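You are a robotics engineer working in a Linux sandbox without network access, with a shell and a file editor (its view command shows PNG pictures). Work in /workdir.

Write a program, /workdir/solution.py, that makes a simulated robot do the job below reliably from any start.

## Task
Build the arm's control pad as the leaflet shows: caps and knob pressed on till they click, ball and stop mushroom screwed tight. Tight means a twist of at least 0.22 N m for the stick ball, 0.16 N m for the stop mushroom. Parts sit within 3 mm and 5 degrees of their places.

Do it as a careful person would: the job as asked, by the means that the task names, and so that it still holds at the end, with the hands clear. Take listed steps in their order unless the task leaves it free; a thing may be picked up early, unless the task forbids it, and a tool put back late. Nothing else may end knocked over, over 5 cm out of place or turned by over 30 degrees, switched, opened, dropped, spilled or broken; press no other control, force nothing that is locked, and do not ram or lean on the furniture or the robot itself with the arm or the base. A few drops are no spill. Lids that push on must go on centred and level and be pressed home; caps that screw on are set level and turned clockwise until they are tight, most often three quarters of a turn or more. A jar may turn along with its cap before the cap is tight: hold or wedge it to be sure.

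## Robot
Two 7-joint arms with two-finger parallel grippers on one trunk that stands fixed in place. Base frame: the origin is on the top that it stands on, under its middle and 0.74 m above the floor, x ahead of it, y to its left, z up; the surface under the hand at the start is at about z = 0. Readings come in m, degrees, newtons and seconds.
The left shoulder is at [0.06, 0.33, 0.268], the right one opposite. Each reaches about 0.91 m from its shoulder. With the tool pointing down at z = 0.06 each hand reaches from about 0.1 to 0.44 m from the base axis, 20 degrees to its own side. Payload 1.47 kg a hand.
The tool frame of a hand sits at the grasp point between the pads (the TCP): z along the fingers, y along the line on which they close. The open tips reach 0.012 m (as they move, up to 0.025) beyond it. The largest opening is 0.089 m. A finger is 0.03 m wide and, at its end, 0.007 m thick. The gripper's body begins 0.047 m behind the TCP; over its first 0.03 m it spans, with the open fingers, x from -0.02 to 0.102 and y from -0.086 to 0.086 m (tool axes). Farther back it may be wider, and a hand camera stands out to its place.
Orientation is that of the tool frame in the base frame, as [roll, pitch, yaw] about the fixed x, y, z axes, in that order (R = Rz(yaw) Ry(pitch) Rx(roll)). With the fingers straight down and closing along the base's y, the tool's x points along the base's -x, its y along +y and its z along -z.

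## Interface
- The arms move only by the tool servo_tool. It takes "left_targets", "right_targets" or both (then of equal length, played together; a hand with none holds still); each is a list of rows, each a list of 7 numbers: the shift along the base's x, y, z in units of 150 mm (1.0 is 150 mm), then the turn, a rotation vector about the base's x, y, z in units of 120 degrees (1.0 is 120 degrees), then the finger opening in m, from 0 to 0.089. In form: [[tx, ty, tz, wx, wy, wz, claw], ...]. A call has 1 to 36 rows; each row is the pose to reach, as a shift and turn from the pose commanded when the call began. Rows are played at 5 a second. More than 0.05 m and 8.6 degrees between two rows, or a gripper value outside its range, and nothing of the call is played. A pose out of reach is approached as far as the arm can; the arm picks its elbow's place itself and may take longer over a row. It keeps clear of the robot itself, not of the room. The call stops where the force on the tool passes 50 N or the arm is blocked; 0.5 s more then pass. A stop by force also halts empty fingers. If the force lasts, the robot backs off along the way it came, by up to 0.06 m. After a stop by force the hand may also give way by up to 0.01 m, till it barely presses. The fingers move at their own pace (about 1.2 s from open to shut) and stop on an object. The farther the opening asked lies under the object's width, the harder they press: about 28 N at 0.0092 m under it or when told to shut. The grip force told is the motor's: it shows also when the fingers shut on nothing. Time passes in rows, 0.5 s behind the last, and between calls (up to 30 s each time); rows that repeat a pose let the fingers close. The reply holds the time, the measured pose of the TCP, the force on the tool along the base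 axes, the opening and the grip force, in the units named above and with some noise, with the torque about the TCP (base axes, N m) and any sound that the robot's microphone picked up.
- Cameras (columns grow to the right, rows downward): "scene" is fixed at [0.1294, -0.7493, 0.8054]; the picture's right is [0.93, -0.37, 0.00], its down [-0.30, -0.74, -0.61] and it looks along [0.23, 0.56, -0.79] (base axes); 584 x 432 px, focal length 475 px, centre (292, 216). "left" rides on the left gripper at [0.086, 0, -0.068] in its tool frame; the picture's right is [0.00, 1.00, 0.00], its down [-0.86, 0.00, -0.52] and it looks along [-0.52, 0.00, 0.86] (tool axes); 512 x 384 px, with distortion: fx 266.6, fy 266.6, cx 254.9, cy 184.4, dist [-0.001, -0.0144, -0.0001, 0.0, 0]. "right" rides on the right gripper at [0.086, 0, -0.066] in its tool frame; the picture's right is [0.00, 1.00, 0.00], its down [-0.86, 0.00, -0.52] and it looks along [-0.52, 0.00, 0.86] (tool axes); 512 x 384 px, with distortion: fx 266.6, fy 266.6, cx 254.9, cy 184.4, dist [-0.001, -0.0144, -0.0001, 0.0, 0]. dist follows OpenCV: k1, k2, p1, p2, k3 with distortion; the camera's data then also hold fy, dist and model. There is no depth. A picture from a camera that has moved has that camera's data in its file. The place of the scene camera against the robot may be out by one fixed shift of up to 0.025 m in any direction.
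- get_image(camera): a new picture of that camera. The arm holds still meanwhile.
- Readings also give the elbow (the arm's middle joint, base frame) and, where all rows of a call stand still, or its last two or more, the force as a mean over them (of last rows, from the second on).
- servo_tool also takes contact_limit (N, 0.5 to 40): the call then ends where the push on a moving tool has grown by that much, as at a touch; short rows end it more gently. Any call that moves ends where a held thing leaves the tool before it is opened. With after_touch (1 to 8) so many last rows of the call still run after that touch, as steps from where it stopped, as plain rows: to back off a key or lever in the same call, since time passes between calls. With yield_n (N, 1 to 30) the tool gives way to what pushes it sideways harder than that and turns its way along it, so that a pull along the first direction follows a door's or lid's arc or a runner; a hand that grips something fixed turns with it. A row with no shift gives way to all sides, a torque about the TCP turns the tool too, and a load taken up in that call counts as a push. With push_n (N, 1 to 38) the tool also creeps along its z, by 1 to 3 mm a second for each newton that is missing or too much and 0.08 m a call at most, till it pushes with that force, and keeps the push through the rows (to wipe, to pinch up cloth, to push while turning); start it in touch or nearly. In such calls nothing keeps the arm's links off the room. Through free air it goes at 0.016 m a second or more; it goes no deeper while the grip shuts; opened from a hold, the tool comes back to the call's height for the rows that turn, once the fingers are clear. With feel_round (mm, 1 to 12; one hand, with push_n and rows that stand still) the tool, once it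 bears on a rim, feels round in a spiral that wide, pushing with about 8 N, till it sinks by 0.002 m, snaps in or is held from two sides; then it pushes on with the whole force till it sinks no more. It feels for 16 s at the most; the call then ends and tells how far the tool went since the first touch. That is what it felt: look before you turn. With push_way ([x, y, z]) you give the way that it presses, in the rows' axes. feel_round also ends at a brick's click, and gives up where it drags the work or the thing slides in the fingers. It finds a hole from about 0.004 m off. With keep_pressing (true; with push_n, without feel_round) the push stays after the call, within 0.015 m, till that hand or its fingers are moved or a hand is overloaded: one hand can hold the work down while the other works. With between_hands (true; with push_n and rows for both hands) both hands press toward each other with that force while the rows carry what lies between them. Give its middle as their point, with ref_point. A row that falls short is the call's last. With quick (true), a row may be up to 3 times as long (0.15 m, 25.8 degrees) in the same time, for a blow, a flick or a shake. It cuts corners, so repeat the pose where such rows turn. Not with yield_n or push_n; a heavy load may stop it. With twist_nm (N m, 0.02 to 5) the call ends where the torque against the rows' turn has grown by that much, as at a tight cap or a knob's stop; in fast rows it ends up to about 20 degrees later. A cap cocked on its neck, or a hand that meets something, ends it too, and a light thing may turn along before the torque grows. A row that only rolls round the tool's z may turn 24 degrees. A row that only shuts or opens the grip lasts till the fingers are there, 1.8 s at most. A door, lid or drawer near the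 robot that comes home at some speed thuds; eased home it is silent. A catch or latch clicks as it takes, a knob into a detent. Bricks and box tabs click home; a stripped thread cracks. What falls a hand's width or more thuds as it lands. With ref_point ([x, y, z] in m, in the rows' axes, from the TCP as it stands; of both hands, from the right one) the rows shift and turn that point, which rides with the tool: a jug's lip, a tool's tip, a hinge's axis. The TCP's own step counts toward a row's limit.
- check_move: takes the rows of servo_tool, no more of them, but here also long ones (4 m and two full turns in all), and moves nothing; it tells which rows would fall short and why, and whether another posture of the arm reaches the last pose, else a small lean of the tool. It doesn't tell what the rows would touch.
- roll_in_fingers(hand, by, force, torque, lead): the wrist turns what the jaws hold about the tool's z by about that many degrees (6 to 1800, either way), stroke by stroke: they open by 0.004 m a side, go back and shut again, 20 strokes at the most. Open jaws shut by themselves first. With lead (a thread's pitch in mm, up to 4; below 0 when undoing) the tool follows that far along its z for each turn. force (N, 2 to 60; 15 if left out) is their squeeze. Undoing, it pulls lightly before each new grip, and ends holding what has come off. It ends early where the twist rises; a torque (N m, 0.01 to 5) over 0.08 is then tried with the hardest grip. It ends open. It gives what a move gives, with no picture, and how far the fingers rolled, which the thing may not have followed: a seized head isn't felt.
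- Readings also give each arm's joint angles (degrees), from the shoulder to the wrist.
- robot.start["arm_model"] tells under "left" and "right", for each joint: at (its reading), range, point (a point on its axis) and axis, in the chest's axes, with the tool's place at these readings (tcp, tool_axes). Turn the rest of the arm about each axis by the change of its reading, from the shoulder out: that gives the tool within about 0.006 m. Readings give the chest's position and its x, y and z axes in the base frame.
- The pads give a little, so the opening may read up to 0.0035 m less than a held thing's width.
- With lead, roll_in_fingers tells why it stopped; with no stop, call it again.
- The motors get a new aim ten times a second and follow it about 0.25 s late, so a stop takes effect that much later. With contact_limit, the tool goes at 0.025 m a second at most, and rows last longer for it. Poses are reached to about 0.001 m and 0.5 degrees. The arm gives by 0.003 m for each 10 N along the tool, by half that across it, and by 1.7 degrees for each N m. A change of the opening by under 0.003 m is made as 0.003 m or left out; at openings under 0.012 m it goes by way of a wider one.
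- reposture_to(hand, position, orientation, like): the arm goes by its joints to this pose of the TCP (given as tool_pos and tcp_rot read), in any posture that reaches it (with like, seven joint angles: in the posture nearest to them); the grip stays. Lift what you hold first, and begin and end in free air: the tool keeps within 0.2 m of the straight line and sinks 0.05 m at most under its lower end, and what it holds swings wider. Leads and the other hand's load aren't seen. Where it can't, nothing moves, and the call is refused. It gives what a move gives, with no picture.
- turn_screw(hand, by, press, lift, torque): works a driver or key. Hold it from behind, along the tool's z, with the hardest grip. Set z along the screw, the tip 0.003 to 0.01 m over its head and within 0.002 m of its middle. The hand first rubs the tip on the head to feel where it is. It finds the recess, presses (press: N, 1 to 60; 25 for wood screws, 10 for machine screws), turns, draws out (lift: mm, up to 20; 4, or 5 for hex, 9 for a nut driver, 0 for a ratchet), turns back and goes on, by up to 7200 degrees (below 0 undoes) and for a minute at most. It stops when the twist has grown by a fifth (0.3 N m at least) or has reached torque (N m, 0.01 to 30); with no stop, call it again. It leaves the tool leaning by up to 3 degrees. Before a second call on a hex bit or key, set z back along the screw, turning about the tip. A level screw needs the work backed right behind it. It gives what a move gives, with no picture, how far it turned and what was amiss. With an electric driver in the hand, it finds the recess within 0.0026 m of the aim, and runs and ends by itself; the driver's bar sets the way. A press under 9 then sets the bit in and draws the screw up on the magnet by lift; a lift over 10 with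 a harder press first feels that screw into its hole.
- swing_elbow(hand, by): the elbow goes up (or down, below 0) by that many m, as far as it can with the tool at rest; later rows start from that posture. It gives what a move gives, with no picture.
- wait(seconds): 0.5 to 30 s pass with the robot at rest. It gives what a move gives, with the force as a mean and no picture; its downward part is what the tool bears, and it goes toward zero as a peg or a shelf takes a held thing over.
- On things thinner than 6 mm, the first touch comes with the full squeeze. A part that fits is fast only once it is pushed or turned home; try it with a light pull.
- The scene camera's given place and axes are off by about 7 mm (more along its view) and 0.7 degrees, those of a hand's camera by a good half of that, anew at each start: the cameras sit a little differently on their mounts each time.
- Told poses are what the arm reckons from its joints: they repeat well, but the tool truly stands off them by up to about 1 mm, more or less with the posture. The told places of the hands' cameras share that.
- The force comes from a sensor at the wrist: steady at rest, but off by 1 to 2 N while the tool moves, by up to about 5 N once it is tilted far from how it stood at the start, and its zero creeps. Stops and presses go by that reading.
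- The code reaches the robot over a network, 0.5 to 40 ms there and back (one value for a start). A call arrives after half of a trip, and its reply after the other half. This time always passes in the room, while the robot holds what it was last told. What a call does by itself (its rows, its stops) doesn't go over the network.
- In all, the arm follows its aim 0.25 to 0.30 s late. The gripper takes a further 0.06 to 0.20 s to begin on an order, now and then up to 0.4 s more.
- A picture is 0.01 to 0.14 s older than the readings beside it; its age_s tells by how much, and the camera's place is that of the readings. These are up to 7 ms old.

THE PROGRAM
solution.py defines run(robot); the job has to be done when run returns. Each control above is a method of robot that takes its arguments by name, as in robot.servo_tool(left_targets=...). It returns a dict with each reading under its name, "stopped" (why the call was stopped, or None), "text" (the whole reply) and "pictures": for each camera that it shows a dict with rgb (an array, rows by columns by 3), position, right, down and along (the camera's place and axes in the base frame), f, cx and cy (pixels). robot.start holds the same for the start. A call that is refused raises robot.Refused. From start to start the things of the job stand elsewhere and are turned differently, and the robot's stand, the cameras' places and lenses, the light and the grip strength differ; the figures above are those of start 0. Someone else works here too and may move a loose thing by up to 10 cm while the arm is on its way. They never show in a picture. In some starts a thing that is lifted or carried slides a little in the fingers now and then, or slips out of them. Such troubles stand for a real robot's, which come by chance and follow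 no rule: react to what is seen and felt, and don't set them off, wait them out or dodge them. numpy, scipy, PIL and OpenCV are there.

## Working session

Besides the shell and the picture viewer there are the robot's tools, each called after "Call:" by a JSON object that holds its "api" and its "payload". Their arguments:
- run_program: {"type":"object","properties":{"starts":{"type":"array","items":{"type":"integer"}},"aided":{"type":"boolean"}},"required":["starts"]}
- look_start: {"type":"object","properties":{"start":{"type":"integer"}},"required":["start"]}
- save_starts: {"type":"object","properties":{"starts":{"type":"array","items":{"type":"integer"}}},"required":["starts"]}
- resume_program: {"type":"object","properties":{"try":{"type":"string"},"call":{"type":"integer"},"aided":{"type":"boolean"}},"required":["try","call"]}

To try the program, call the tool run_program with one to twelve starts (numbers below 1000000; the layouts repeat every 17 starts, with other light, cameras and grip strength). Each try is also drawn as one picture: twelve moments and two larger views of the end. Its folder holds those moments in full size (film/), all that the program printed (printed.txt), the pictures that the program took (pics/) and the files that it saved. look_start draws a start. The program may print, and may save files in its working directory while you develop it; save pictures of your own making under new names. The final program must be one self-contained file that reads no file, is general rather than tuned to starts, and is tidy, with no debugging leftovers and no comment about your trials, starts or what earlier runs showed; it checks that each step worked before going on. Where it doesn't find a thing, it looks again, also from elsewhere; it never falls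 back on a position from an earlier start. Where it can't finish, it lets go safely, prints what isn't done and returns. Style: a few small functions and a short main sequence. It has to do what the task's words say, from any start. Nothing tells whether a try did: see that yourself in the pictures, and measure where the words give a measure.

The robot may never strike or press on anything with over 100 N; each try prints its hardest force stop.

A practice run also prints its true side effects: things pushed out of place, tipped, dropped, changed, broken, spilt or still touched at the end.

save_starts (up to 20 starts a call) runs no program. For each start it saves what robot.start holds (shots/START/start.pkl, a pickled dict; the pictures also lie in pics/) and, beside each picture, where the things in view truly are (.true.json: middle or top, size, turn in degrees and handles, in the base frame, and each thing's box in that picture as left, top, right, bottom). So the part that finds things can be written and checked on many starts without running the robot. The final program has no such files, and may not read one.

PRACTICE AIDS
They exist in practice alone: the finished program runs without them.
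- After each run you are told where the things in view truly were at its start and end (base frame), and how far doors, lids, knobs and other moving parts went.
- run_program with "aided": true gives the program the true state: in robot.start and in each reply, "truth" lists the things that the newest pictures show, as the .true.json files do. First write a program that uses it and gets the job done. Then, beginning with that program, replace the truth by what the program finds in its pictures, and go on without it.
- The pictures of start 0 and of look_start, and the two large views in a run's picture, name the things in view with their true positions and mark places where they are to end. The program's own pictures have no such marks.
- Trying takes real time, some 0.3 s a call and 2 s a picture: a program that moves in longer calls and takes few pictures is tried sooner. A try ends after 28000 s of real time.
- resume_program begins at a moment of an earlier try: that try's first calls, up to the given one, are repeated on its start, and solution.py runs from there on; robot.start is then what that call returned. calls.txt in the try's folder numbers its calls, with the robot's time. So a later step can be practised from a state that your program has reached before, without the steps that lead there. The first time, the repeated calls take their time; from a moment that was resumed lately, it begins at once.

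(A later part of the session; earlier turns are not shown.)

Call:
{"api": "run_program", "payload": {"starts": [708,709,710,711,712], "aided": true}}

```text
start 708: the program ran to its end; ended at 943 s after 467 calls; force stops 0; side effects: none; picture: runs/048_start708/film.png
truly, at the start (base frame, m): pad console middle [0.346, -0.211, 0.04], turned -92.0 degrees; button ring middle [0.495, -0.293, 0.006], turned 97.0 degrees; button ring middle [0.321, -0.016, 0.006], turned -155.0 degrees; button ring middle [0.479, -0.079, 0.006], turned 163.0 degrees; button ring middle [0.194, -0.15, 0.006], turned 78.0 degrees; button ring middle [0.372, 0.082, 0.006], turned -14.0 degrees; dust disc middle [0.314, 0.161, 0.006], turned -114.0 degrees; button cap middle [0.177, 0.125, 0.01], turned -83.0 degrees; button cap middle [0.223, -0.48, 0.01], turned 41.0 degrees; button cap middle [0.065, -0.249, 0.01], turned 172.0 degrees; button cap middle [0.578, -0.426, 0.01], turned 162.0 degrees; button cap middle [0.223, 0.025, 0.01], turned -176.0 degrees; stick ball middle [0.318, -0.466, 0.016], turned 88.0 degrees; stop mushroom middle [0.436, -0.423, 0.014], turned -127.0 degrees; speed knob middle [0.148, -0.094, 0.01], turned 156.0 degrees; leaflet middle [0.651, -0.16, 0.133], turned -84.0 degrees
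truly, at the end (base frame, m): pad console middle [0.346, -0.211, 0.04], turned -92.0 degrees; button ring middle [0.495, -0.293, 0.006], turned 97.0 degrees; button ring middle [0.321, -0.016, 0.006], turned -155.0 degrees; button ring middle [0.479, -0.079, 0.006], turned 163.0 degrees; button ring middle [0.194, -0.15, 0.006], turned 78.0 degrees; button ring middle [0.372, 0.082, 0.006], turned -14.0 degrees; dust disc middle [0.31, 0.174, 0.006], turned -105.0 degrees; stop collar middle [0.127, -0.411, 0.006], turned 83.0 degrees; button cap middle [0.177, 0.125, 0.01], turned -83.0 degrees; button cap middle [0.065, -0.249, 0.01], turned 172.0 degrees; button cap middle [0.223, 0.024, 0.01], turned -177.0 degrees; speed knob middle [0.148, -0.094, 0.01], turned 156.0 degrees; folding rule middle [0.67, 0.28, 0.017], turned -80.0 degrees
32 > ['heard: thud'] at [240.   0. 175.]
32 == ball
66 fit 1.5  [171  46  16] t135 true 133 e0
112 fit 1.6  [256   6  19] t45 true 47 e1
157 fit 1.6  [266  -5  17] t0 true 0 e1
169 > ['heard: thud'] at [-330.  -90.  176.]
169 == dust disc
188 fit -0.0  [-228 -130   18] t45
197 fit 0.3  [-194  -29   16] t30
206 fit 0.4  [-294   18   16] t30
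215 fit 0.4  [-136  131   16] t30
233 fit 2.1  [ -89 -250    7] t180 true 180 e1
264 fit 1.7  [-363  -77    6] t0 true 0 e1
276 > ['heard: thud'] at [270.   0. 175.]
276 == ball
309 fit 1.8  [370 -69  16] t165 true 159 e1
357 fit 1.6  [278  -8  19] t45 true 47 e1
402 fit 1.6  [267  -6  17] t0 true 0 e1
414 > ['heard: thud'] at [-390.  -60.  175.]
414 == dust disc
433 fit 2.0  [-248  -27    7] t180 true 180 e1
467 fit 1.7  [-383  -52    6] t0 true 0 e1
467 {'get_image': [142.0, 145.0], 'reposture_to': [218.0, 558.0], 'servo_tool': [94.0, 204.0]} cpu 208 pictures 141 real 1142 sim 0

start 709: the program ran to its end; ended at 491 s after 255 calls; force stops 0; side effects: none; picture: runs/048_start709/film.png
truly, at the start (base frame, m): pad console middle [0.325, 0.17, 0.04], turned -135.0 degrees; button ring middle [0.281, 0.307, 0.006], turned 51.0 degrees; button ring middle [0.709, 0.24, 0.006], turned -45.0 degrees; button ring middle [0.422, 0.368, 0.006], turned 47.0 degrees; button ring middle [0.329, 0.379, 0.006], turned -180.0 degrees; dust disc middle [0.567, 0.427, 0.006], turned -133.0 degrees; stick sleeve middle [0.431, 0.096, 0.011], turned 95.0 degrees; stop collar middle [0.157, -0.175, 0.006], turned 171.0 degrees; button cap middle [0.377, 0.018, 0.01], turned 95.0 degrees; button cap middle [0.091, 0.104, 0.01], turned -13.0 degrees; button cap middle [0.482, 0.118, 0.01], turned -35.0 degrees; button cap middle [0.212, 0.362, 0.01], turned -16.0 degrees; button cap middle [0.52, 0.336, 0.01], turned 6.0 degrees; stick ball middle [0.283, -0.055, 0.016], turned 106.0 degrees; stop mushroom middle [0.167, 0.281, 0.014], turned 153.0 degrees; speed knob middle [0.257, 0.409, 0.01], turned -146.0 degrees
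truly, at the end (base frame, m): pad console middle [0.325, 0.17, 0.04], turned -135.0 degrees; button ring middle [0.281, 0.307, 0.006], turned 51.0 degrees; button ring middle [0.709, 0.24, 0.006], turned -45.0 degrees; button ring middle [0.422, 0.368, 0.006], turned 47.0 degrees; button ring middle [0.329, 0.379, 0.006], turned -180.0 degrees; dust disc middle [0.465, 0.499, 0.006], turned 5.0 degrees; button cap middle [0.377, 0.018, 0.01], turned 95.0 degrees; button cap middle [0.091, 0.104, 0.01], turned -13.0 degrees; button cap middle [0.212, 0.362, 0.01], turned -16.0 degrees; button cap middle [0.52, 0.336, 0.01], turned 6.0 degrees; stop mushroom middle [0.167, 0.281, 0.014], turned 153.0 degrees; speed knob middle [0.257, 0.409, 0.01], turned -146.0 degrees
42 > ['heard: thud'] at [240.  60. 175.]
42 == ball
66 fit 1.6  [285  65  16] t0 true 0 e0
105 > ['heard: thud'] at [-359.    1.  175.]
105 == dust disc
124 fit 2.1  [-318   11    6] t180 true 180 e0
156 fit 2.1  [-362  -83    6] t180 true 180 e1
188 fit 1.6  [-335  -70    6] t0 true 0 e1
200 > ['heard: thud'] at [240.  60. 175.]
200 == ball
224 fit 1.4  [189  92  16] t0 true 0 e1
236 > ['heard: thud'] at [-330.  -59.  175.]
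236 == dust disc
255 fit 1.7  [-331 -137    6] t0 true 0 e0
255 {'get_image': [82.0, 89.0], 'reposture_to': [119.0, 294.0], 'servo_tool': [54.0, 102.0]} cpu 123 pictures 81 real 634 sim 0

start 710: the program ran to its end; ended at 793 s after 395 calls; force stops 0; side effects: none; picture: runs/048_start710/film.png
truly, at the start (base frame, m): pad console middle [0.309, 0.176, 0.04], turned -136.0 degrees; button ring middle [0.237, -0.109, 0.006], turned 80.0 degrees; button ring middle [0.221, 0.381, 0.006], turned 123.0 degrees; button ring middle [0.672, 0.25, 0.006], turned -154.0 degrees; button ring middle [0.264, 0.329, 0.006], turned -126.0 degrees; button ring middle [0.428, 0.345, 0.006], turned -39.0 degrees; dust disc middle [0.327, 0.396, 0.006], turned -14.0 degrees; stick sleeve middle [0.334, -0.01, 0.011], turned 55.0 degrees; stop collar middle [0.411, 0.028, 0.006], turned 133.0 degrees; button cap middle [0.52, 0.312, 0.01], turned 34.0 degrees; button cap middle [0.289, -0.053, 0.01], turned 29.0 degrees; button cap middle [0.244, 0.443, 0.01], turned -109.0 degrees; button cap middle [0.11, -0.022, 0.01], turned 165.0 degrees; button cap middle [0.513, 0.126, 0.01], turned -35.0 degrees; stop mushroom middle [0.159, 0.059, 0.014], turned 40.0 degrees; speed knob middle [0.526, 0.393, 0.01], turned 125.0 degrees
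truly, at the end (base frame, m): pad console middle [0.309, 0.176, 0.04], turned -136.0 degrees; button ring middle [0.237, -0.109, 0.006], turned 80.0 degrees; button ring middle [0.221, 0.381, 0.006], turned 123.0 degrees; button ring middle [0.672, 0.25, 0.006], turned -154.0 degrees; button ring middle [0.264, 0.329, 0.006], turned -126.0 degrees; button ring middle [0.428, 0.345, 0.006], turned -39.0 degrees; dust disc middle [0.325, 0.512, 0.006], turned 109.0 degrees; stick sleeve middle [0.334, -0.01, 0.011], turned 55.0 degrees; stop collar middle [0.411, 0.028, 0.006], turned 133.0 degrees; button cap middle [0.52, 0.312, 0.01], turned 34.0 degrees; button cap middle [0.289, -0.053, 0.01], turned 29.0 degrees; button cap middle [0.244, 0.443, 0.01], turned -109.0 degrees; button cap middle [0.086, -0.013, 0.01], turned 174.0 degrees; button cap middle [0.513, 0.126, 0.01], turned -35.0 degrees; stick ball middle [0.461, 0.488, 0.016], turned 153.0 degrees; stop mushroom middle [0.159, 0.059, 0.014], turned 40.0 degrees
46 > ['heard: thud'] at [210.  60. 175.]
46 == ball
78 fit 1.3  [156  93  17] t15 true 0 e2
90 > ['heard: thud'] at [-150. -150.  175.]
90 == dust disc
109 fit 2.1  [-259 -163    6] t180 true 180 e1
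155 fit 1.7  [-240 -205    6] t0 true 0 e0
169 > ['heard: thud'] at [210.  60. 175.]
169 == ball
200 fit 1.6  [285  15  17] t150 true 159 e2
236 fit 1.8  [199  92  16] t135 true 133 e0
280 fit 1.5  [-308 -133   18] t30 true 47 e2
322 fit 1.5  [-331 -125   19] t45 true 47 e1
364 fit 1.5  [-325 -122   17] t0 true 0 e1
376 > ['heard: thud'] at [-240. -210.  175.]
376 == dust disc
395 fit 1.7  [-243 -234    6] t0 true 0 e1
395 {'get_image': [113.0, 120.0], 'reposture_to': [176.0, 462.0], 'servo_tool': [92.0, 191.0]} cpu 194 pictures 112 real 999 sim 0

start 711: the program ran to its end; ended at 737 s after 345 calls; force stops 0; side effects: none; picture: runs/048_start711/film.png
truly, at the start (base frame, m): pad console middle [0.336, 0.094, 0.04], turned -135.0 degrees; button ring middle [0.171, -0.175, 0.006], turned -43.0 degrees; button ring middle [0.249, 0.284, 0.006], turned 149.0 degrees; button ring middle [0.448, 0.016, 0.006], turned 142.0 degrees; button ring middle [0.325, -0.108, 0.006], turned 136.0 degrees; button ring middle [0.544, 0.33, 0.006], turned 173.0 degrees; dust disc middle [0.589, 0.226, 0.006], turned -82.0 degrees; stick sleeve middle [0.19, -0.062, 0.011], turned -86.0 degrees; stop collar middle [0.277, -0.225, 0.006], turned 177.0 degrees; button cap middle [0.19, 0.179, 0.01], turned 26.0 degrees; button cap middle [0.12, -0.025, 0.01], turned 168.0 degrees; button cap middle [0.386, -0.022, 0.01], turned -61.0 degrees; button cap middle [0.084, -0.111, 0.01], turned -24.0 degrees; button cap middle [0.349, 0.296, 0.01], turned 46.0 degrees; stick ball middle [0.084, -0.216, 0.016], turned 69.0 degrees; stop mushroom middle [0.013, 0.199, 0.014], turned 61.0 degrees
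truly, at the end (base frame, m): pad console middle [0.336, 0.094, 0.04], turned -135.0 degrees; button ring middle [0.171, -0.175, 0.006], turned -43.0 degrees; button ring middle [0.249, 0.284, 0.006], turned 149.0 degrees; button ring middle [0.448, 0.016, 0.006], turned 142.0 degrees; button ring middle [0.325, -0.108, 0.006], turned 136.0 degrees; button ring middle [0.612, 0.297, 0.006], turned -177.0 degrees; dust disc middle [0.663, 0.315, 0.006], turned -130.0 degrees; stick sleeve middle [0.19, -0.062, 0.011], turned -86.0 degrees; stop collar middle [0.277, -0.225, 0.006], turned 177.0 degrees; button cap middle [0.19, 0.179, 0.01], turned 26.0 degrees; button cap middle [0.12, -0.025, 0.01], turned 168.0 degrees; button cap middle [0.386, -0.022, 0.01], turned -61.0 degrees; button cap middle [0.084, -0.111, 0.01], turned -24.0 degrees; button cap middle [0.349, 0.296, 0.01], turned 46.0 degrees; stick ball middle [0.46, 0.298, 0.016], turned -69.0 degrees; stop mushroom middle [0.013, 0.199, 0.014], turned 61.0 degrees
55 > ['heard: thud'] at [-210.    0.  176.]
55 == ball
84 fit 1.5  [-259  -18   19] t45 true 47 e1
128 fit 1.5  [-235  -55   17] t0 true 0 e1
140 > ['heard: thud'] at [-240.   60.  175.]
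140 == dust disc
159 fit 2.2  [-303  140    6] t180 true 180 e1
191 fit 1.7  [-199  101    6] t0 true 0 e1
202 > ['heard: thud'] at [-240.  -60.  175.]
202 == ball
234 fit 1.5  [-266  -76   19] t90 true 87 e2
280 fit 1.5  [-233  -57   17] t0 true 0 e1
292 > ['heard: thud'] at [-210.   89.  175.]
292 == dust disc
311 fit 1.9  [-310   64    6] t180 true 173 e2
345 fit 1.7  [-387   76    6] t0 true 0 e0
345 {'get_image': [104.0, 114.0], 'reposture_to': [160.0, 432.0], 'servo_tool': [81.0, 193.0]} cpu 188 pictures 103 real 952 sim 0

start 712: the program ran to its end; ended at 419 s after 226 calls; force stops 0; side effects: none; picture: runs/048_start712/film.png
truly, at the start (base frame, m): pad console middle [0.36, -0.2, 0.04], turned -90.0 degrees; button ring middle [0.281, -0.461, 0.006], turned 166.0 degrees; button ring middle [0.174, 0.105, 0.006], turned -93.0 degrees; button ring middle [0.111, -0.204, 0.006], turned -157.0 degrees; button ring middle [0.437, -0.513, 0.006], turned 86.0 degrees; button ring middle [0.326, -0.007, 0.006], turned 103.0 degrees; dust disc middle [0.228, -0.024, 0.006], turned -98.0 degrees; stick sleeve middle [0.243, -0.107, 0.011], turned 176.0 degrees; stop collar middle [0.228, -0.289, 0.006], turned 13.0 degrees; button cap middle [0.358, 0.164, 0.01], turned -16.0 degrees; button cap middle [0.522, -0.487, 0.01], turned 98.0 degrees; button cap middle [0.489, -0.204, 0.01], turned -70.0 degrees; button cap middle [0.1, -0.136, 0.01], turned -3.0 degrees; button cap middle [0.143, -0.066, 0.01], turned -39.0 degrees; stick ball middle [0.211, -0.213, 0.016], turned -86.0 degrees; stop mushroom middle [0.36, -0.407, 0.014], turned 107.0 degrees
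truly, at the end (base frame, m): pad console middle [0.36, -0.2, 0.04], turned -90.0 degrees; button ring middle [0.281, -0.461, 0.006], turned 166.0 degrees; button ring middle [0.174, 0.105, 0.006], turned -93.0 degrees; button ring middle [0.111, -0.204, 0.006], turned -157.0 degrees; button ring middle [0.437, -0.513, 0.006], turned 86.0 degrees; button ring middle [0.326, -0.007, 0.006], turned 103.0 degrees; dust disc middle [0.145, 0.044, 0.006], turned -58.0 degrees; stick sleeve middle [0.243, -0.107, 0.011], turned 176.0 degrees; stop collar middle [0.228, -0.289, 0.006], turned 13.0 degrees; button cap middle [0.358, 0.164, 0.01], turned -16.0 degrees; button cap middle [0.522, -0.487, 0.01], turned 98.0 degrees; button cap middle [0.489, -0.204, 0.01], turned -70.0 degrees; button cap middle [0.1, -0.136, 0.01], turned -3.0 degrees; button cap middle [0.143, -0.066, 0.01], turned -39.0 degrees; stick ball middle [0.333, 0.098, 0.016], turned 9.0 degrees; stop mushroom middle [0.36, -0.407, 0.014], turned 107.0 degrees
51 > ['heard: thud'] at [-300.  -60.  175.]
51 == ball
79 fit 1.6  [-242   59   17] t105 true 108 e2
121 fit 1.6  [-265   26   17] t0 true 0 e2
134 > ['heard: thud'] at [-180. -150.  176.]
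134 == dust disc
153 fit 1.7  [-261 -209    6] t0 true 0 e2
164 > ['heard: thud'] at [-270.   30.  175.]
164 == ball
194 fit 1.5  [-297  -26   17] t0 true 0 e2
207 > ['heard: thud'] at [-210. -150.  175.]
207 == dust disc
226 fit 1.7  [-246 -214    7] t0 true 0 e1
226 {'get_image': [71.0, 81.0], 'reposture_to': [105.0, 259.0], 'servo_tool': [48.0, 93.0]} cpu 80 pictures 70 real 527 sim 0
```

```bash
cd /workdir; ls; cat build.sh; cat devopt.py | head -80; wc -l src/*.py solution.py
```

```text
build.sh
dev.py
devopt.py
e.py
lib0.py
lib1.py
pics
runs
sh.sh
shots
solution.py
src
start0
tmp
tr.sh
#!/bin/bash
cd /workdir; cat src/*.py > solution.py; [ "$1" = final ] || cat dev.py devopt.py >> solution.py; python3 -m pyflakes solution.py 2>/dev/null; python3 -c "import solution"; wc -l solution.py
TRUE_NAME = {"ring": "button ring", "knob": "speed knob", "collar": "stop collar", "mushroom": "stop mushroom", "dust disc": "dust disc", "sleeve": "stick sleeve", "ball": "stick ball"}
CHANCE = lambda kind: 0.25 if kind is RING else 0.35 if kind in CAPS.values() else 0.6
def drop_it(arm, bench, kind, post, rng):
    mode = rng.random(); target = bench.post(post, TRAVEL); held = arm.held; origin = arm.at
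    if mode < 0.65:
        way = np.r_[origin[:2] - target[:2], 0]; d = np.linalg.norm(way); way /= d
        for far in (min(d, rng.uniform(120, 330)), 120, 80):
            S = target + far * way
            if np.linalg.norm(S[:2] - arm.base) > 210 and travel(arm, bench, arm.pose_at(S, 180)): break
        else: _go(arm, bench, post)
        step = rng.uniform(30, 75); path = arm.line(target, step=step); path += path[-1:] * 2
        rows = arm.rows(path); key = list(rows)[0]; k = rng.integers(0, max(1, len(path) - 3))
        for r in rows[key][k:]: r[6] = (kind.width + 12) / 1000
        arm.held = None; arm.note(arm.robot.servo_tool(**rows, quick=True)); arm.sync(); arm.opening = kind.width + 12
    else:
        check_hold(arm, _go(arm, bench, post))
        if mode > 0.8: arm.shift((bench.post(post, kind.rim + rng.uniform(9, 40)) - foot_of(arm)))
        arm.shift(np.r_[rng.normal(0, 1.5, 2), 0])
        let_go(arm, 12); lift(arm)
    print("DROP", kind.name, "way" if mode < 0.65 else "post")
    arm.held = held; arm.grip(kind.width - 15)
_go, _fc, _sd, _sg, _sc = go_over, fit_closely, set_down, stray_grips, scan
def go_over(arm, bench, post):
    STATE["limit"] = 3200
    if arm.held and STATE.get("dropped") != STATE["step"]:
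        STATE["dropped"] = STATE["step"]
        rng = STATE.setdefault("rng", np.random.default_rng(int(arm.robot.start["pictures"]["left"]["rgb"].astype(np.int64).sum())))
        if rng.random() < CHANCE(arm.held.kind): drop_it(arm, bench, arm.held.kind, post, rng)
    return _go(arm, bench, post)
def fit_closely(views, bench, kind, centre):
    f = _fc(views, bench, kind, centre); name = TRUE_NAME.get(kind.name, "button cap")
    ts = [t for e in LOG[-len(views):] for t in e["truth"] or [] if t["name"] == name]
    t = min(ts, key=lambda t: np.linalg.norm(np.array(t["centre"]) * 1000 - f.middle), default=None)
    e = t and np.linalg.norm(np.array(t['centre']) * 1000 - f.middle)
    (print if kind is bench.stray[0] else T)(f"fit {f.score:.1f}", "" if kind is bench.stray[0] else "RIVAL " + kind.name, bench.frame.from_base(f.middle).round().astype(int), f"t{f.tilt}", *((f"true {t['tilt']} e{e:.0f}",) if t and e < 20 else ()))
    return f
def scan(views, bench, kind, spot):
    F = _sc(views, bench, kind, spot)
    T("   SCAN", bench.frame.from_base(spot).round(), len(views), [bench.frame.from_base(f).round().tolist() for f in F])
    return F
def stray_grips(arm, bench, fallen):
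    for g in _sg(arm, bench, fallen):
        T("   GRIP", arm.side, g[0], "roll", round(g[1].roll), "upright", round(g[2].lean), "foot", g[2].foot); yield g
def set_down(arm, bench):
    held = arm.held; out = _sd(arm, bench); T("   SET", held.kind.name, "upright", round(held.lean), "lean", round(arm.pose().lean), bench.frame.from_base([*out[1], 0]).round()); return out
CHANCE = lambda kind: 0
def _run(robot):
    STATE["limit"] = 1500
    arms = [Arm(robot, side) for side in BASES]; arms[0].other, arms[1].other = arms[::-1]
    arm, bench = survey(robot, arms)
    rng = np.random.default_rng(int(robot.start["pictures"]["scene"]["rgb"].astype(np.int64).sum()))
    kinds = [BALL, DISC, BALL, DISC]
    for kind in kinds:
        try:
            STATE["step"] = (kind.name, ""); T("==== STEP", kind.name); refetch(arm, bench, kind)
            for spot, roll in product(free_spots(arm, bench)[:20:2], (180, 90, 270)):
                goal = arm.pose_at(np.r_[spot, 175], roll, -rng.uniform(95, 110))
                if travel(arm, bench, goal): break
            let_go(arm, 16); lift(arm)
            print("==", kind.name); bench.stray = kind, spot
            retrieve(arm, bench)
        except (Trouble, Hopeless, arm.robot.Refused) as e:
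            print("trouble", kind.name, str(e)[:70])
            for each in arms: recover(each, bench)
def refetch(arm, bench, kind):
    try: fetch(arm, bench, kind)
    except Trouble: recover(arm, bench); fetch(arm, bench, kind)
    81 src/a_head.py
    50 src/a_kinds.py
    64 src/b_view.py
    98 src/c_labels.py
   161 src/d_arm.py
   193 src/e_room.py
   246 src/f_parts.py
    95 src/g_find.py
   193 src/h_pick.py
   126 src/i_place.py
   111 src/j_fallen.py
   122 src/k_retrieve.py
    65 src/z_main.py
  1750 solution.py
  3355 total
```

```bash
cd /workdir; cat src/a_head.py src/a_kinds.py src/b_view.py src/c_labels.py src/d_arm.py
```

```text
"""Builds the arm's control pad: rings, caps, knob, collar, mushroom, disc, sleeve and ball.

The arm nearer to the console reads its printed labels to locate it and to calibrate its camera. Then,
step by step, it looks for the part, takes it, checks it in the fingers, slips it onto its post, presses
or screws it home and looks at the result. The other arm brings over what the first cannot reach.

Lengths are in millimetres and angles in degrees. Places on the console are given as (u, v):
u to the right and v away from a reader of its labels, from the middle of its top.
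"""
from collections import namedtuple
from contextlib import suppress
from functools import lru_cache
from itertools import accumulate, cycle, islice, pairwise, product

import cv2
import numpy as np
from numpy.lib.stride_tricks import sliding_window_view
from scipy.ndimage import gaussian_filter1d
from scipy.optimize import least_squares
from scipy.spatial.distance import cdist
from scipy.spatial.transform import Rotation

UP = np.array([0.0, 0.0, 1.0])
WIDE = 89.0  # the largest opening of the fingers
TRAVEL = 140.0  # the height at which a hand carries a part

# The robot: where its arms stand, its feet as (x, y, radius, height) and its mast as balls (x, y, z, radius).
BASES = {"left": np.array([60.0, 330.0]), "right": np.array([60.0, -330.0])}
ROBOT_PILLARS = [(0, 0, 48, 110), (45, 0, 32, 120), (-50, 0, 35, 130),
                 *((x + dx, y, radius, height) for x, y in BASES.values()
                   for dx, radius, height in ((0, 64, 14), (0, 48, 310), (-70, 28, 60)))]
MAST = np.array([*((-0.27 * (z - 120), 0, z, 26) for z in range(120, 721, 30)), (-120, 0, 800, 110)])

# The console: half its length and width, the height of its top, its posts (with the radii and heights
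# that they take up with all their parts and bare) and its printed labels.
HALF, TOP = np.array([145.0, 80.0]), 36.0
POSTS = {"HOME": (0, 21), "SLOW": (50, 21), "GRIP": (0, -37), "DROP": (50, -37), "TURN": (100, -37),
         "SPEED": (-62, 51), "STOP": (112, 35), "MOVE": (-85, -23)}
FULL = dict.fromkeys(POSTS, (17, 66)) | {"SPEED": (11, 61), "STOP": (24, 78), "MOVE": (21, 102)}
BARE = dict.fromkeys(POSTS, [(12, 42), (7, 52)]) | {"SPEED": [(7, 51)], "STOP": [(11.5, 48), (7, 60)],
                                                    "MOVE": [(7, 80)]}
LABELS = {"HOME": (0, -3), "SLOW": (50, -3), "GRIP": (0, -61), "DROP": (50, -61), "TURN": (100, -61),
          "SPEED": (-62, 32), "MOVE": (-85, -55)}
LABEL_HALF = np.array([20.0, 5.5])
LETTER_WIDTHS = {"I": 3.06, "LT": 6.72, "EPSV": 7.34, "DHNRU": 7.94, "GO": 8.56, "M": 9.16, "W": 10.38}


class Trouble(Exception):
    """A step did not work and may be tried again."""


class Hopeless(Exception):
    """The job cannot be finished."""


def unit(angle):
    return np.array([np.cos(np.radians(angle)), np.sin(np.radians(angle))])


def bearing(vector):
    return np.degrees(np.arctan2(vector[1], vector[0]))


def turn_z(angle):
    return Rotation.from_euler("z", angle, degrees=True).as_matrix()


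def grid(half, step):
    """Points (u, v, 0) of a rectangle round the origin, as rows by columns by 3."""
    u, v = np.meshgrid(*(np.arange(-round(h / step), round(h / step) + 1) * step for h in half))
    return np.dstack([u, v, 0 * u])


class Frame(namedtuple("Frame", "x y yaw")):
    """Where the console or the leaflet stands."""

    def to_base(self, points):
        return np.asarray(points) @ turn_z(self.yaw).T + [self.x, self.y, 0]

    def from_base(self, points):
        return (np.asarray(points) - [self.x, self.y, 0]) @ turn_z(self.yaw)


class Kind(namedtuple("Kind", "name colour profile bore width tips rim seat home")):
    """A sort of part: its outside and its through hole as (radius, height) corners;
    its width and the height of the fingertips where it is gripped; and the height of its underside
    where it meets its post, where it rests by its weight and where it is home."""

    @property
    def radius(self):
        return max(radius for radius, _ in self.profile)

    @property
    def height(self):
        return self.profile[-1][1]

    @property
    def corners(self):
        return (self.profile[0][0], 0), *self.profile


def cap(name, colour):
    return Kind(f"{name} cap", colour, ((10.6, 0), (14.7, 6.8), (14.7, 16.9), (12, 20)), (),
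                width=30, tips=9, rim=52, seat=47, home=45)


WOOD, GREY, BLACK = (160, 122, 88), (135, 148, 144), (44, 40, 37)
RING = Kind("ring", BLACK, ((16.8, 0.2), (17, 10.7), (15.7, 12)), ((12.5, 0.4), (12.3, 10.4)),
            width=34, tips=2, rim=41.5, seat=36, home=36)
CAPS = {"HOME": cap("white", (180, 178, 175)), "SLOW": cap("purple", (97, 46, 139)),
        "GRIP": cap("green", (37, 114, 31)), "DROP": cap("amber", (155, 104, 15)), "TURN": cap("blue", (29, 71, 128))}
KNOB = Kind("knob", (180, 90, 35), ((11, 0.2), (11, 17.5), (8.6, 20)), (),
            width=22, tips=5, rim=51, seat=42, home=40)
COLLAR = Kind("collar", (171, 134, 25), ((23.6, 0.8), (23.7, 10.6), (22.6, 12.5)), ((11.5, 11.5), (11.5, 11.6)),
              width=47, tips=2, rim=48, seat=36, home=36)
MUSHROOM = Kind("mushroom", (133, 26, 19), ((11.4, 0), (19.9, 11.4), (20, 20.3), (16.5, 23.9), (9, 26), (0, 27)), (),
                width=40, tips=12, rim=60, seat=53, home=49.5)
DISC = Kind("dust disc", BLACK, ((20.8, 0), (21, 2.3), (10.2, 12)), (),
            width=21, tips=3, rim=70, seat=36, home=36)
SLEEVE = Kind("sleeve", WOOD, ((7.6, 20.5), (7, 22)), ((5.25, 20.3), (6, 21.8)),
              width=15.5, tips=8, rim=70, seat=48, home=48)
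SPHERE = tuple((17.1 * np.cos(angle), 15 + 17.1 * np.sin(angle)) for angle in np.linspace(-1.05, 1.57, 20))
BALL = Kind("ball", (26, 101, 89), SPHERE, (),
            width=34.5, tips=7, rim=80, seat=72.5, home=69)

# The leaflet's steps, as the part and the post that it goes on.
STEPS = [*((RING, post) for post in CAPS), *((kind, post) for post, kind in CAPS.items()), (KNOB, "SPEED"),
         (COLLAR, "STOP"), (MUSHROOM, "STOP"), (DISC, "MOVE"), (SLEEVE, "MOVE"), (BALL, "MOVE")]
KINDS = list(dict.fromkeys(kind for kind, _ in STEPS))
COLOURS = [*dict.fromkeys(kind.colour for kind in KINDS), GREY]
THREADS = {MUSHROOM: (1.25, 0.16), BALL: (1.0, 0.22)}  # the pitch, and the twist in N m that counts as tight


# ---------------------------------------------------------------- pictures

class View:
    """A picture and the place of its camera. A hand's view also knows the tool's pose."""

    def __init__(self, picture, tool=None, tool_axes=None, gap=None):
        self.rgb = picture["rgb"].astype(np.float32)
        self.focal = np.array([picture["f"], picture.get("fy", picture["f"])])
        self.centre = np.array([picture["cx"], picture["cy"]])
        self.dist = picture.get("dist", np.zeros(5))
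        self.told_axes = Rotation.from_matrix(np.array([picture[k] for k in ("right", "down", "along")]).T).as_matrix()
        self.origin, self.axes = np.array(picture["position"]) * 1000, self.told_axes
        self.tool, self.tool_axes, self.gap = tool, tool_axes, gap

    def mounted(self, mount):
        """Places the camera by its mount: a shift from the tool and a small turn, in its own axes."""
        self.origin = self.tool + self.told_axes @ mount[:3]
        self.axes = self.told_axes @ Rotation.from_rotvec(mount[3:], degrees=True).as_matrix()
        return self

    def project(self, points):
        local = (np.asarray(points) - self.origin) @ self.axes
        depth = np.maximum(local[..., 2], 1e-3)
        x, y = local[..., 0] / depth, local[..., 1] / depth
        r2 = np.minimum(x * x + y * y, 2.5)
        k1, k2, p1, p2, k3 = self.dist
        gain = 1 + r2 * (k1 + r2 * (k2 + r2 * k3)) + 2 * (p1 * y + p2 * x)
        return np.stack([x * gain + p2 * r2, y * gain + p1 * r2], -1) * self.focal + self.centre

    def inside(self, pixels, margin=1):
        return ((pixels >= margin) & (pixels <= np.array(self.rgb.shape[1::-1]) - 1 - margin)).all(-1)

    def sample(self, pixels, image=None):
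        pixels = np.clip(pixels, -1e4, 1e4).astype(np.float32)
        return cv2.remap(self.rgb if image is None else image, pixels[..., 0], pixels[..., 1], cv2.INTER_LINEAR)


def warmth(rgb):
    """High on the wooden table, near zero on grey things."""
    return (rgb[..., 0] - rgb[..., 2]) / (rgb.sum(-1) + 20)


def guess_consoles(view, step=5.0, count=4):
    """Likely places of the console in a wide view: a grey rectangle with table all round it."""
    middle = np.array([350.0, 0.0, TOP - 10])
    box = (np.abs(grid(HALF + 30, step)[..., :2]) <= HALF).all(-1)
    kernel = np.where(box, 1 / box.sum(), -1 / (~box).sum())
    found = []
    for yaw in range(-180, 1, 4):
        points = grid((520, 520), step) @ turn_z(yaw).T + middle
        pixels = view.project(points)
        seen, rgb = view.inside(pixels), view.sample(pixels)
        warm = warmth(rgb)
        grey = np.clip(2 - 3 * warm / np.percentile(warm[seen], 70), 0, 1)
        score = cv2.filter2D(np.where(seen, grey, 0.5), -1, kernel) * (np.linalg.norm(points - middle, axis=-1) < 380)
        best = np.unravel_index(score.argmax(), score.shape)
        found.append((score[best], Frame(*points[best][:2], yaw)))
    frames = []
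    for _, frame in sorted(found, reverse=True):
        if all(np.hypot(frame.x - f.x, frame.y - f.y) > 50 or abs(frame.yaw - f.yaw) > 15 for f in frames):
            frames.append(frame)
    return frames[:count]


# ---------------------------------------------------------------- reading the console's labels

@lru_cache(None)
def drawn(word, step):
    """The ink of a printed label, with step mm to the pixel and rows along v."""
    widths = [next(width for letters, width in LETTER_WIDTHS.items() if letter in letters) for letter in word]
    widths = np.array(widths) * min(1.0, 35.7 / sum(widths)) * 40
    sheet, left = np.zeros((450, 1610), np.float32), 805 - widths.sum() / 2
    for letter, width in zip(word, widths):
        glyph = cv2.putText(np.zeros((200, 200), np.uint8), letter, (40, 150), cv2.FONT_HERSHEY_SIMPLEX, 4, 1, 16)
        x, y, w, h = cv2.boundingRect(glyph)
        inset = 0 if letter in "TVW" else 24
        first, last = round(left + inset), round(left + width - inset)
        sheet[71:379, first:last] = cv2.resize(glyph[y:y + h, x:x + w].astype(np.float32), (last - first, 308))
        left += width
    small = cv2.resize(sheet[::-1], grid(LABEL_HALF, step).shape[1::-1], interpolation=cv2.INTER_AREA)
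    return cv2.GaussianBlur(small, (0, 0), 1.6)


def ink(view, frame, middle, half, step):
    """How much darker than its surroundings each point of a piece of the console's top looks."""
    pixels = view.project(frame.to_base(grid(half, step) + [*middle, TOP]))
    grey = view.sample(pixels).mean(-1) + 1
    size = int(5 / step) | 1
    paper = cv2.morphologyEx(cv2.GaussianBlur(grey, (0, 0), 0.5 / step), cv2.MORPH_CLOSE, np.ones((size, size)))
    return (1 - grey / cv2.blur(paper, (size, size))) * view.inside(pixels)


def summit(scores):
    """The highest score and its place from the middle, as columns and rows with fractions."""
    row, column = np.unravel_index(scores[1:-1, 1:-1].argmax(), np.array(scores.shape) - 2)
    near = scores[row:row + 3, column:column + 3]
    fraction = [np.clip((a - c) / min(2 * (a - 2 * b + c), -1e-6), -1, 1) for a, b, c in (near[1], near[:, 1])]
    return near[1, 1], np.array([column, row]) + 1 + fraction - (np.array(scores.shape[::-1]) - 1) / 2


def read_labels(view, frame, slack=5.0, step=0.25):
    """Pairs of a label's place on the console and its pixel, for those seen near where they are due."""
    found = []
    for word, place in LABELS.items():
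        if view.inside(view.project(frame.to_base(grid(LABEL_HALF, 5.0) + [*place, TOP]))).all():
            patch = ink(view, frame, place, LABEL_HALF + slack, step)
            score, shift = summit(cv2.matchTemplate(patch, drawn(word, step), cv2.TM_CCOEFF_NORMED))
            if score > 0.78:
                found.append(([*place, TOP], view.project(frame.to_base([*(place + shift * step), TOP]))))
    return found


def search_labels(view, frame, reach=130, turn=30):
    """The place near the given one where the pattern of all labels fits best."""
    pattern = np.zeros(grid(HALF, 1.0).shape[:2], np.float32)
    for word, place in LABELS.items():
        label = drawn(word, 1.0)
        column, row = np.round(place + HALF - LABEL_HALF).astype(int)
        pattern[row:row + label.shape[0], column:column + label.shape[1]] = label
    pattern -= cv2.GaussianBlur(pattern, (0, 0), 6)
    found = []
    for change in np.arange(-turn, turn + 1, 1.5):
        turned = frame._replace(yaw=frame.yaw + change)
        patch = np.clip(ink(view, turned, (0, 0), HALF + reach, 1.0), 0, 0.4)
        score, shift = summit(cv2.matchTemplate(patch, pattern, cv2.TM_CCORR))
        found.append((score, Frame(*turned.to_base([*shift, 0])[:2], turned.yaw)))
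    return max(found)[1]


def misfit(view, frame, labels):
    return np.ravel([view.project(frame.to_base(place)) - pixel for place, pixel in labels])


def locate_console(view, frame, least=2):
    """Where the labels put the console, or None if too few of them can be read."""
    labels = read_labels(view, frame)
    if len(labels) < least:
        frame = search_labels(view, frame)
        labels = read_labels(view, frame)
    if len(labels) < least:
        return None
    fit = least_squares(lambda x: np.r_[misfit(view, Frame(*x), labels), 0.2 * (x[2] - frame.yaw)], frame,
                        loss="soft_l1", f_scale=0.3)
    return Frame(*fit.x)


def fit_mount(views, frame, mount):
    """The camera's mount and the console's place that best explain the labels in views from all round."""
    def errors(x):
        parts = [misfit(view.mounted(x[3:]), Frame(*x[:3]), labels) for view, labels in sights]
        return np.concatenate(parts + [0.02 * (x[3:] - mount)])

    x = np.r_[frame, mount]
    for slack in (12.0, 3.0):
        sights = [(view, read_labels(view.mounted(x[3:]), Frame(*x[:3]), slack)) for view in views]
        fit = least_squares(errors, x, loss="soft_l1", f_scale=0.4)
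        x = fit.x
    if sum(len(labels) > 1 for _, labels in sights) < 0.7 * len(views) or np.median(np.abs(fit.fun)) > 0.5:
        raise Trouble("the views of the console do not agree")
    return Frame(*x[:3]), x[3:]


# ---------------------------------------------------------------- moving an arm

class Pose(namedtuple("Pose", "radius azimuth height roll lean")):
    """A tool pose as seen from the arm's base. At roll 0 the camera looks outward. At lean 0 the fingers
    point down; above 0 they point the way that the camera looks."""

    def cartesian(self, base, back=0.0):
        """The tool's point and axes, drawn back along the fingers by so much."""
        axes = Rotation.from_euler("ZY", [self.azimuth + self.roll, 180 - self.lean], degrees=True).as_matrix()
        return np.r_[base + self.radius * unit(self.azimuth), self.height] - back * axes[:, 2], axes


def tip_reach(gap):
    """How far the fingertips stand out beyond the TCP at this opening."""
    return np.interp(gap, [0, 15, 30, 40, 48, 56, 70, 89], [24.5, 25.4, 25.2, 24.5, 23.5, 22.2, 18.9, 12.3])


class Chain:
    """The joints of an arm, from the shoulder to the wrist."""

    def __init__(self, start, side):
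        model = start["arm_model"][side]
        self.rest, self.axes, self.limits = (np.array(model[key]) for key in ("at", "axis", "range"))
        self.points = (np.vstack([model["point"], model["tcp"]]) + start["chest position"]) * 1000
        self.tool_axes, self.sense = np.transpose(model["tool_axes"]), np.sign(self.axes[:, 2])

    def forward(self, joints):
        """At these angles: the points of the joints and, last, of the tool; the joints' axes; the tool's axes."""
        turns = Rotation.from_rotvec(self.axes * (joints - self.rest)[:, None], degrees=True).as_matrix()
        turns = np.array(list(accumulate(turns, np.matmul)))
        steps = np.einsum("kij,kj->ki", turns, np.diff(self.points, axis=0))
        points = np.cumsum([self.points[0], *steps], axis=0)
        return points, np.einsum("kij,kj->ki", turns, self.axes), turns[-1] @ self.tool_axes

    def solve(self, pose, swivel=0):
        """The angles for a pose with the elbow up and swung aside by the swivel, or None."""
        def errors(joints):
            points, _, reached = self.forward(joints)
            return np.r_[points[-1] - point, 200 * (reached - axes).ravel(), joints[2] - swivel]

        point, axes = pose.cartesian(self.points[0, :2])
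        guess = [self.sense[0] * pose.azimuth, -20, swivel, 130, 0, 70, self.sense[6] * (pose.roll - 180)]
        fit = least_squares(errors, guess, method="lm", x_scale=1.0, xtol=1e-4, max_nfev=200)
        allowed = (self.limits[:, 0] + 1 < fit.x) & (fit.x < self.limits[:, 1] - 1) & (abs(fit.x - guess) < 110)
        return fit.x if fit.cost < 0.1 and allowed.all() else None

    def links(self, joints):
        """Balls, as x, y, z and radius, that hold the upper arm and the forearm."""
        points, axes, _ = self.forward(joints)
        shoulder, upper, elbow, wrist = points[1:5]
        knuckle = wrist + (elbow - wrist) @ axes[4] * axes[4]
        middles = np.vstack([np.linspace(shoulder, upper, 5), elbow, np.linspace(knuckle, wrist, 6)])
        sides = np.linspace(50, 35, len(middles))[:, None] * axes[3]
        return np.c_[np.vstack([middles + sides, middles - sides]), np.full(2 * len(middles), 60)]


class Arm:
    """One arm. It keeps the pose last commanded (aim, aim_axes), the last readings, the part that it holds,
    and whether that part has clicked and how far it has been rolled."""

    def __init__(self, robot, side):
        self.robot, self.side, self.base = robot, side, BASES[side]
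        self.chain, self.other = Chain(robot.start, side), None
        self.opening, self.held, self.clicked, self.rolled = WIDE, None, False, 0
        self.note(robot.start)
        self.sync()
        first = View(robot.start["pictures"][side])
        self.mount = np.r_[(first.origin - self.at) @ first.axes, 0, 0, 0]

    def note(self, reply):
        def reading(name):
            return np.array(reply[f"{self.side}_{name}"], float)

        self.at = reading("tool_pos") * 1000
        self.axes = Rotation.from_euler("xyz", reading("tcp_rot"), degrees=True).as_matrix()
        self.force, self.torque = reading("wrist_force"), reading("ft_torque")
        self.gap, self.squeeze = reading("finger_gap") * 1000, reading("finger_force")
        self.joints, self.stopped = reading("joint angles"), reply["stopped"]
        self.clicked |= "snap" in reply["text"] or "click" in reply["text"]
        self.rolled += reply.get("fingers rolled", 0)

    def sync(self):
        """Counts further moves from where the tool reads."""
        self.aim, self.aim_axes = self.at, self.axes

    def pose_at(self, point, roll, lean=0.0):
        outward = point[:2] - self.base
        return Pose(np.linalg.norm(outward), bearing(outward), point[2], roll, lean)

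    def pose(self):
        """The pose last commanded, with the roll counted as the wrist is wound."""
        roll = bearing(self.aim_axes[:, 1]) - 90 - bearing(self.aim[:2] - self.base)
        by_wrist = 180 + self.chain.sense[6] * self.joints[6]
        lean = bearing(-self.aim_axes[2, ::-2])
        return self.pose_at(self.aim, by_wrist + (roll - by_wrist + 180) % 360 - 180, lean)

    def rows(self, path):
        """The targets of servo_tool for (point, axes) rows."""
        rows, last = [], np.zeros(3)
        for point, axes in path:
            turn = Rotation.from_matrix(axes @ self.aim_axes.T).as_rotvec(degrees=True)
            if np.linalg.norm(turn - last) > 180:
                turn *= 1 - 360 / max(np.linalg.norm(turn), 1)
            rows.append([*(point - self.aim) / 150, *turn / 120, self.opening / 1000])
            last = turn
        return {f"{self.side}_targets": rows}

    def check_held(self):
        if self.held and self.gap < self.held.gap - 5:
            raise Trouble(f"the {self.held.kind.name} is no longer in the fingers")

    def play(self, path, **options):
        """Plays (point, axes) rows. Tells whether the tool got to the last of them."""
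        path = path if options else path + path[-1:]
        for first in range(0, len(path), 36):
            rows = path[first:first + 36]
            self.note(self.robot.servo_tool(**self.rows(rows), **options))
            self.aim, self.aim_axes = np.array(rows[-1][0], float), rows[-1][1]
            self.check_held()
            turned = Rotation.from_matrix(self.axes @ self.aim_axes.T).magnitude() > 0.05
            if self.stopped or turned or "push_n" in options or np.linalg.norm(self.at - self.aim) > 12:
                self.sync()
                return False
        return True

    def line(self, point, axes=None, step=45.0):
        turn = Rotation.from_matrix((self.aim_axes if axes is None else axes) @ self.aim_axes.T).as_rotvec()
        count = int(max(np.linalg.norm(point - self.aim) / step, np.degrees(np.linalg.norm(turn)) / 8)) + 1
        return [(self.aim + (point - self.aim) * share, Rotation.from_rotvec(turn * share).as_matrix() @ self.aim_axes)
                for share in np.arange(1, count + 1) / count]

    def move(self, point, axes=None, step=45.0, **options):
        return self.play(self.line(point, axes, step), **options)

    def shift(self, way, step=45.0, **options):
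        return self.move(self.aim + way, step=step, **options)

    def hold(self, rows=1, **options):
        return self.play([(self.aim, self.aim_axes)] * rows, **options)

    def grip(self, opening):
        self.opening = float(np.clip(opening, 0, WIDE))
        if abs(self.gap - self.opening) > 1:
            self.hold()

    def swing(self, joints, point, axes):
        """Goes by the joints to a pose of the tool."""
        angles = Rotation.from_matrix(axes).as_euler("xyz", degrees=True)
        self.note(self.robot.reposture_to(hand=self.side, position=list(point / 1000), orientation=list(angles),
                                          like=list(joints)))
        self.sync()
        self.check_held()
        if self.stopped:
            raise Trouble(f"the {self.side} arm was stopped on its way ({self.stopped})")

    def look(self):
        self.sync()
        picture = self.robot.get_image(camera=self.side)["pictures"][self.side]
        return View(picture, self.at, self.axes, self.gap).mounted(self.mount)
```

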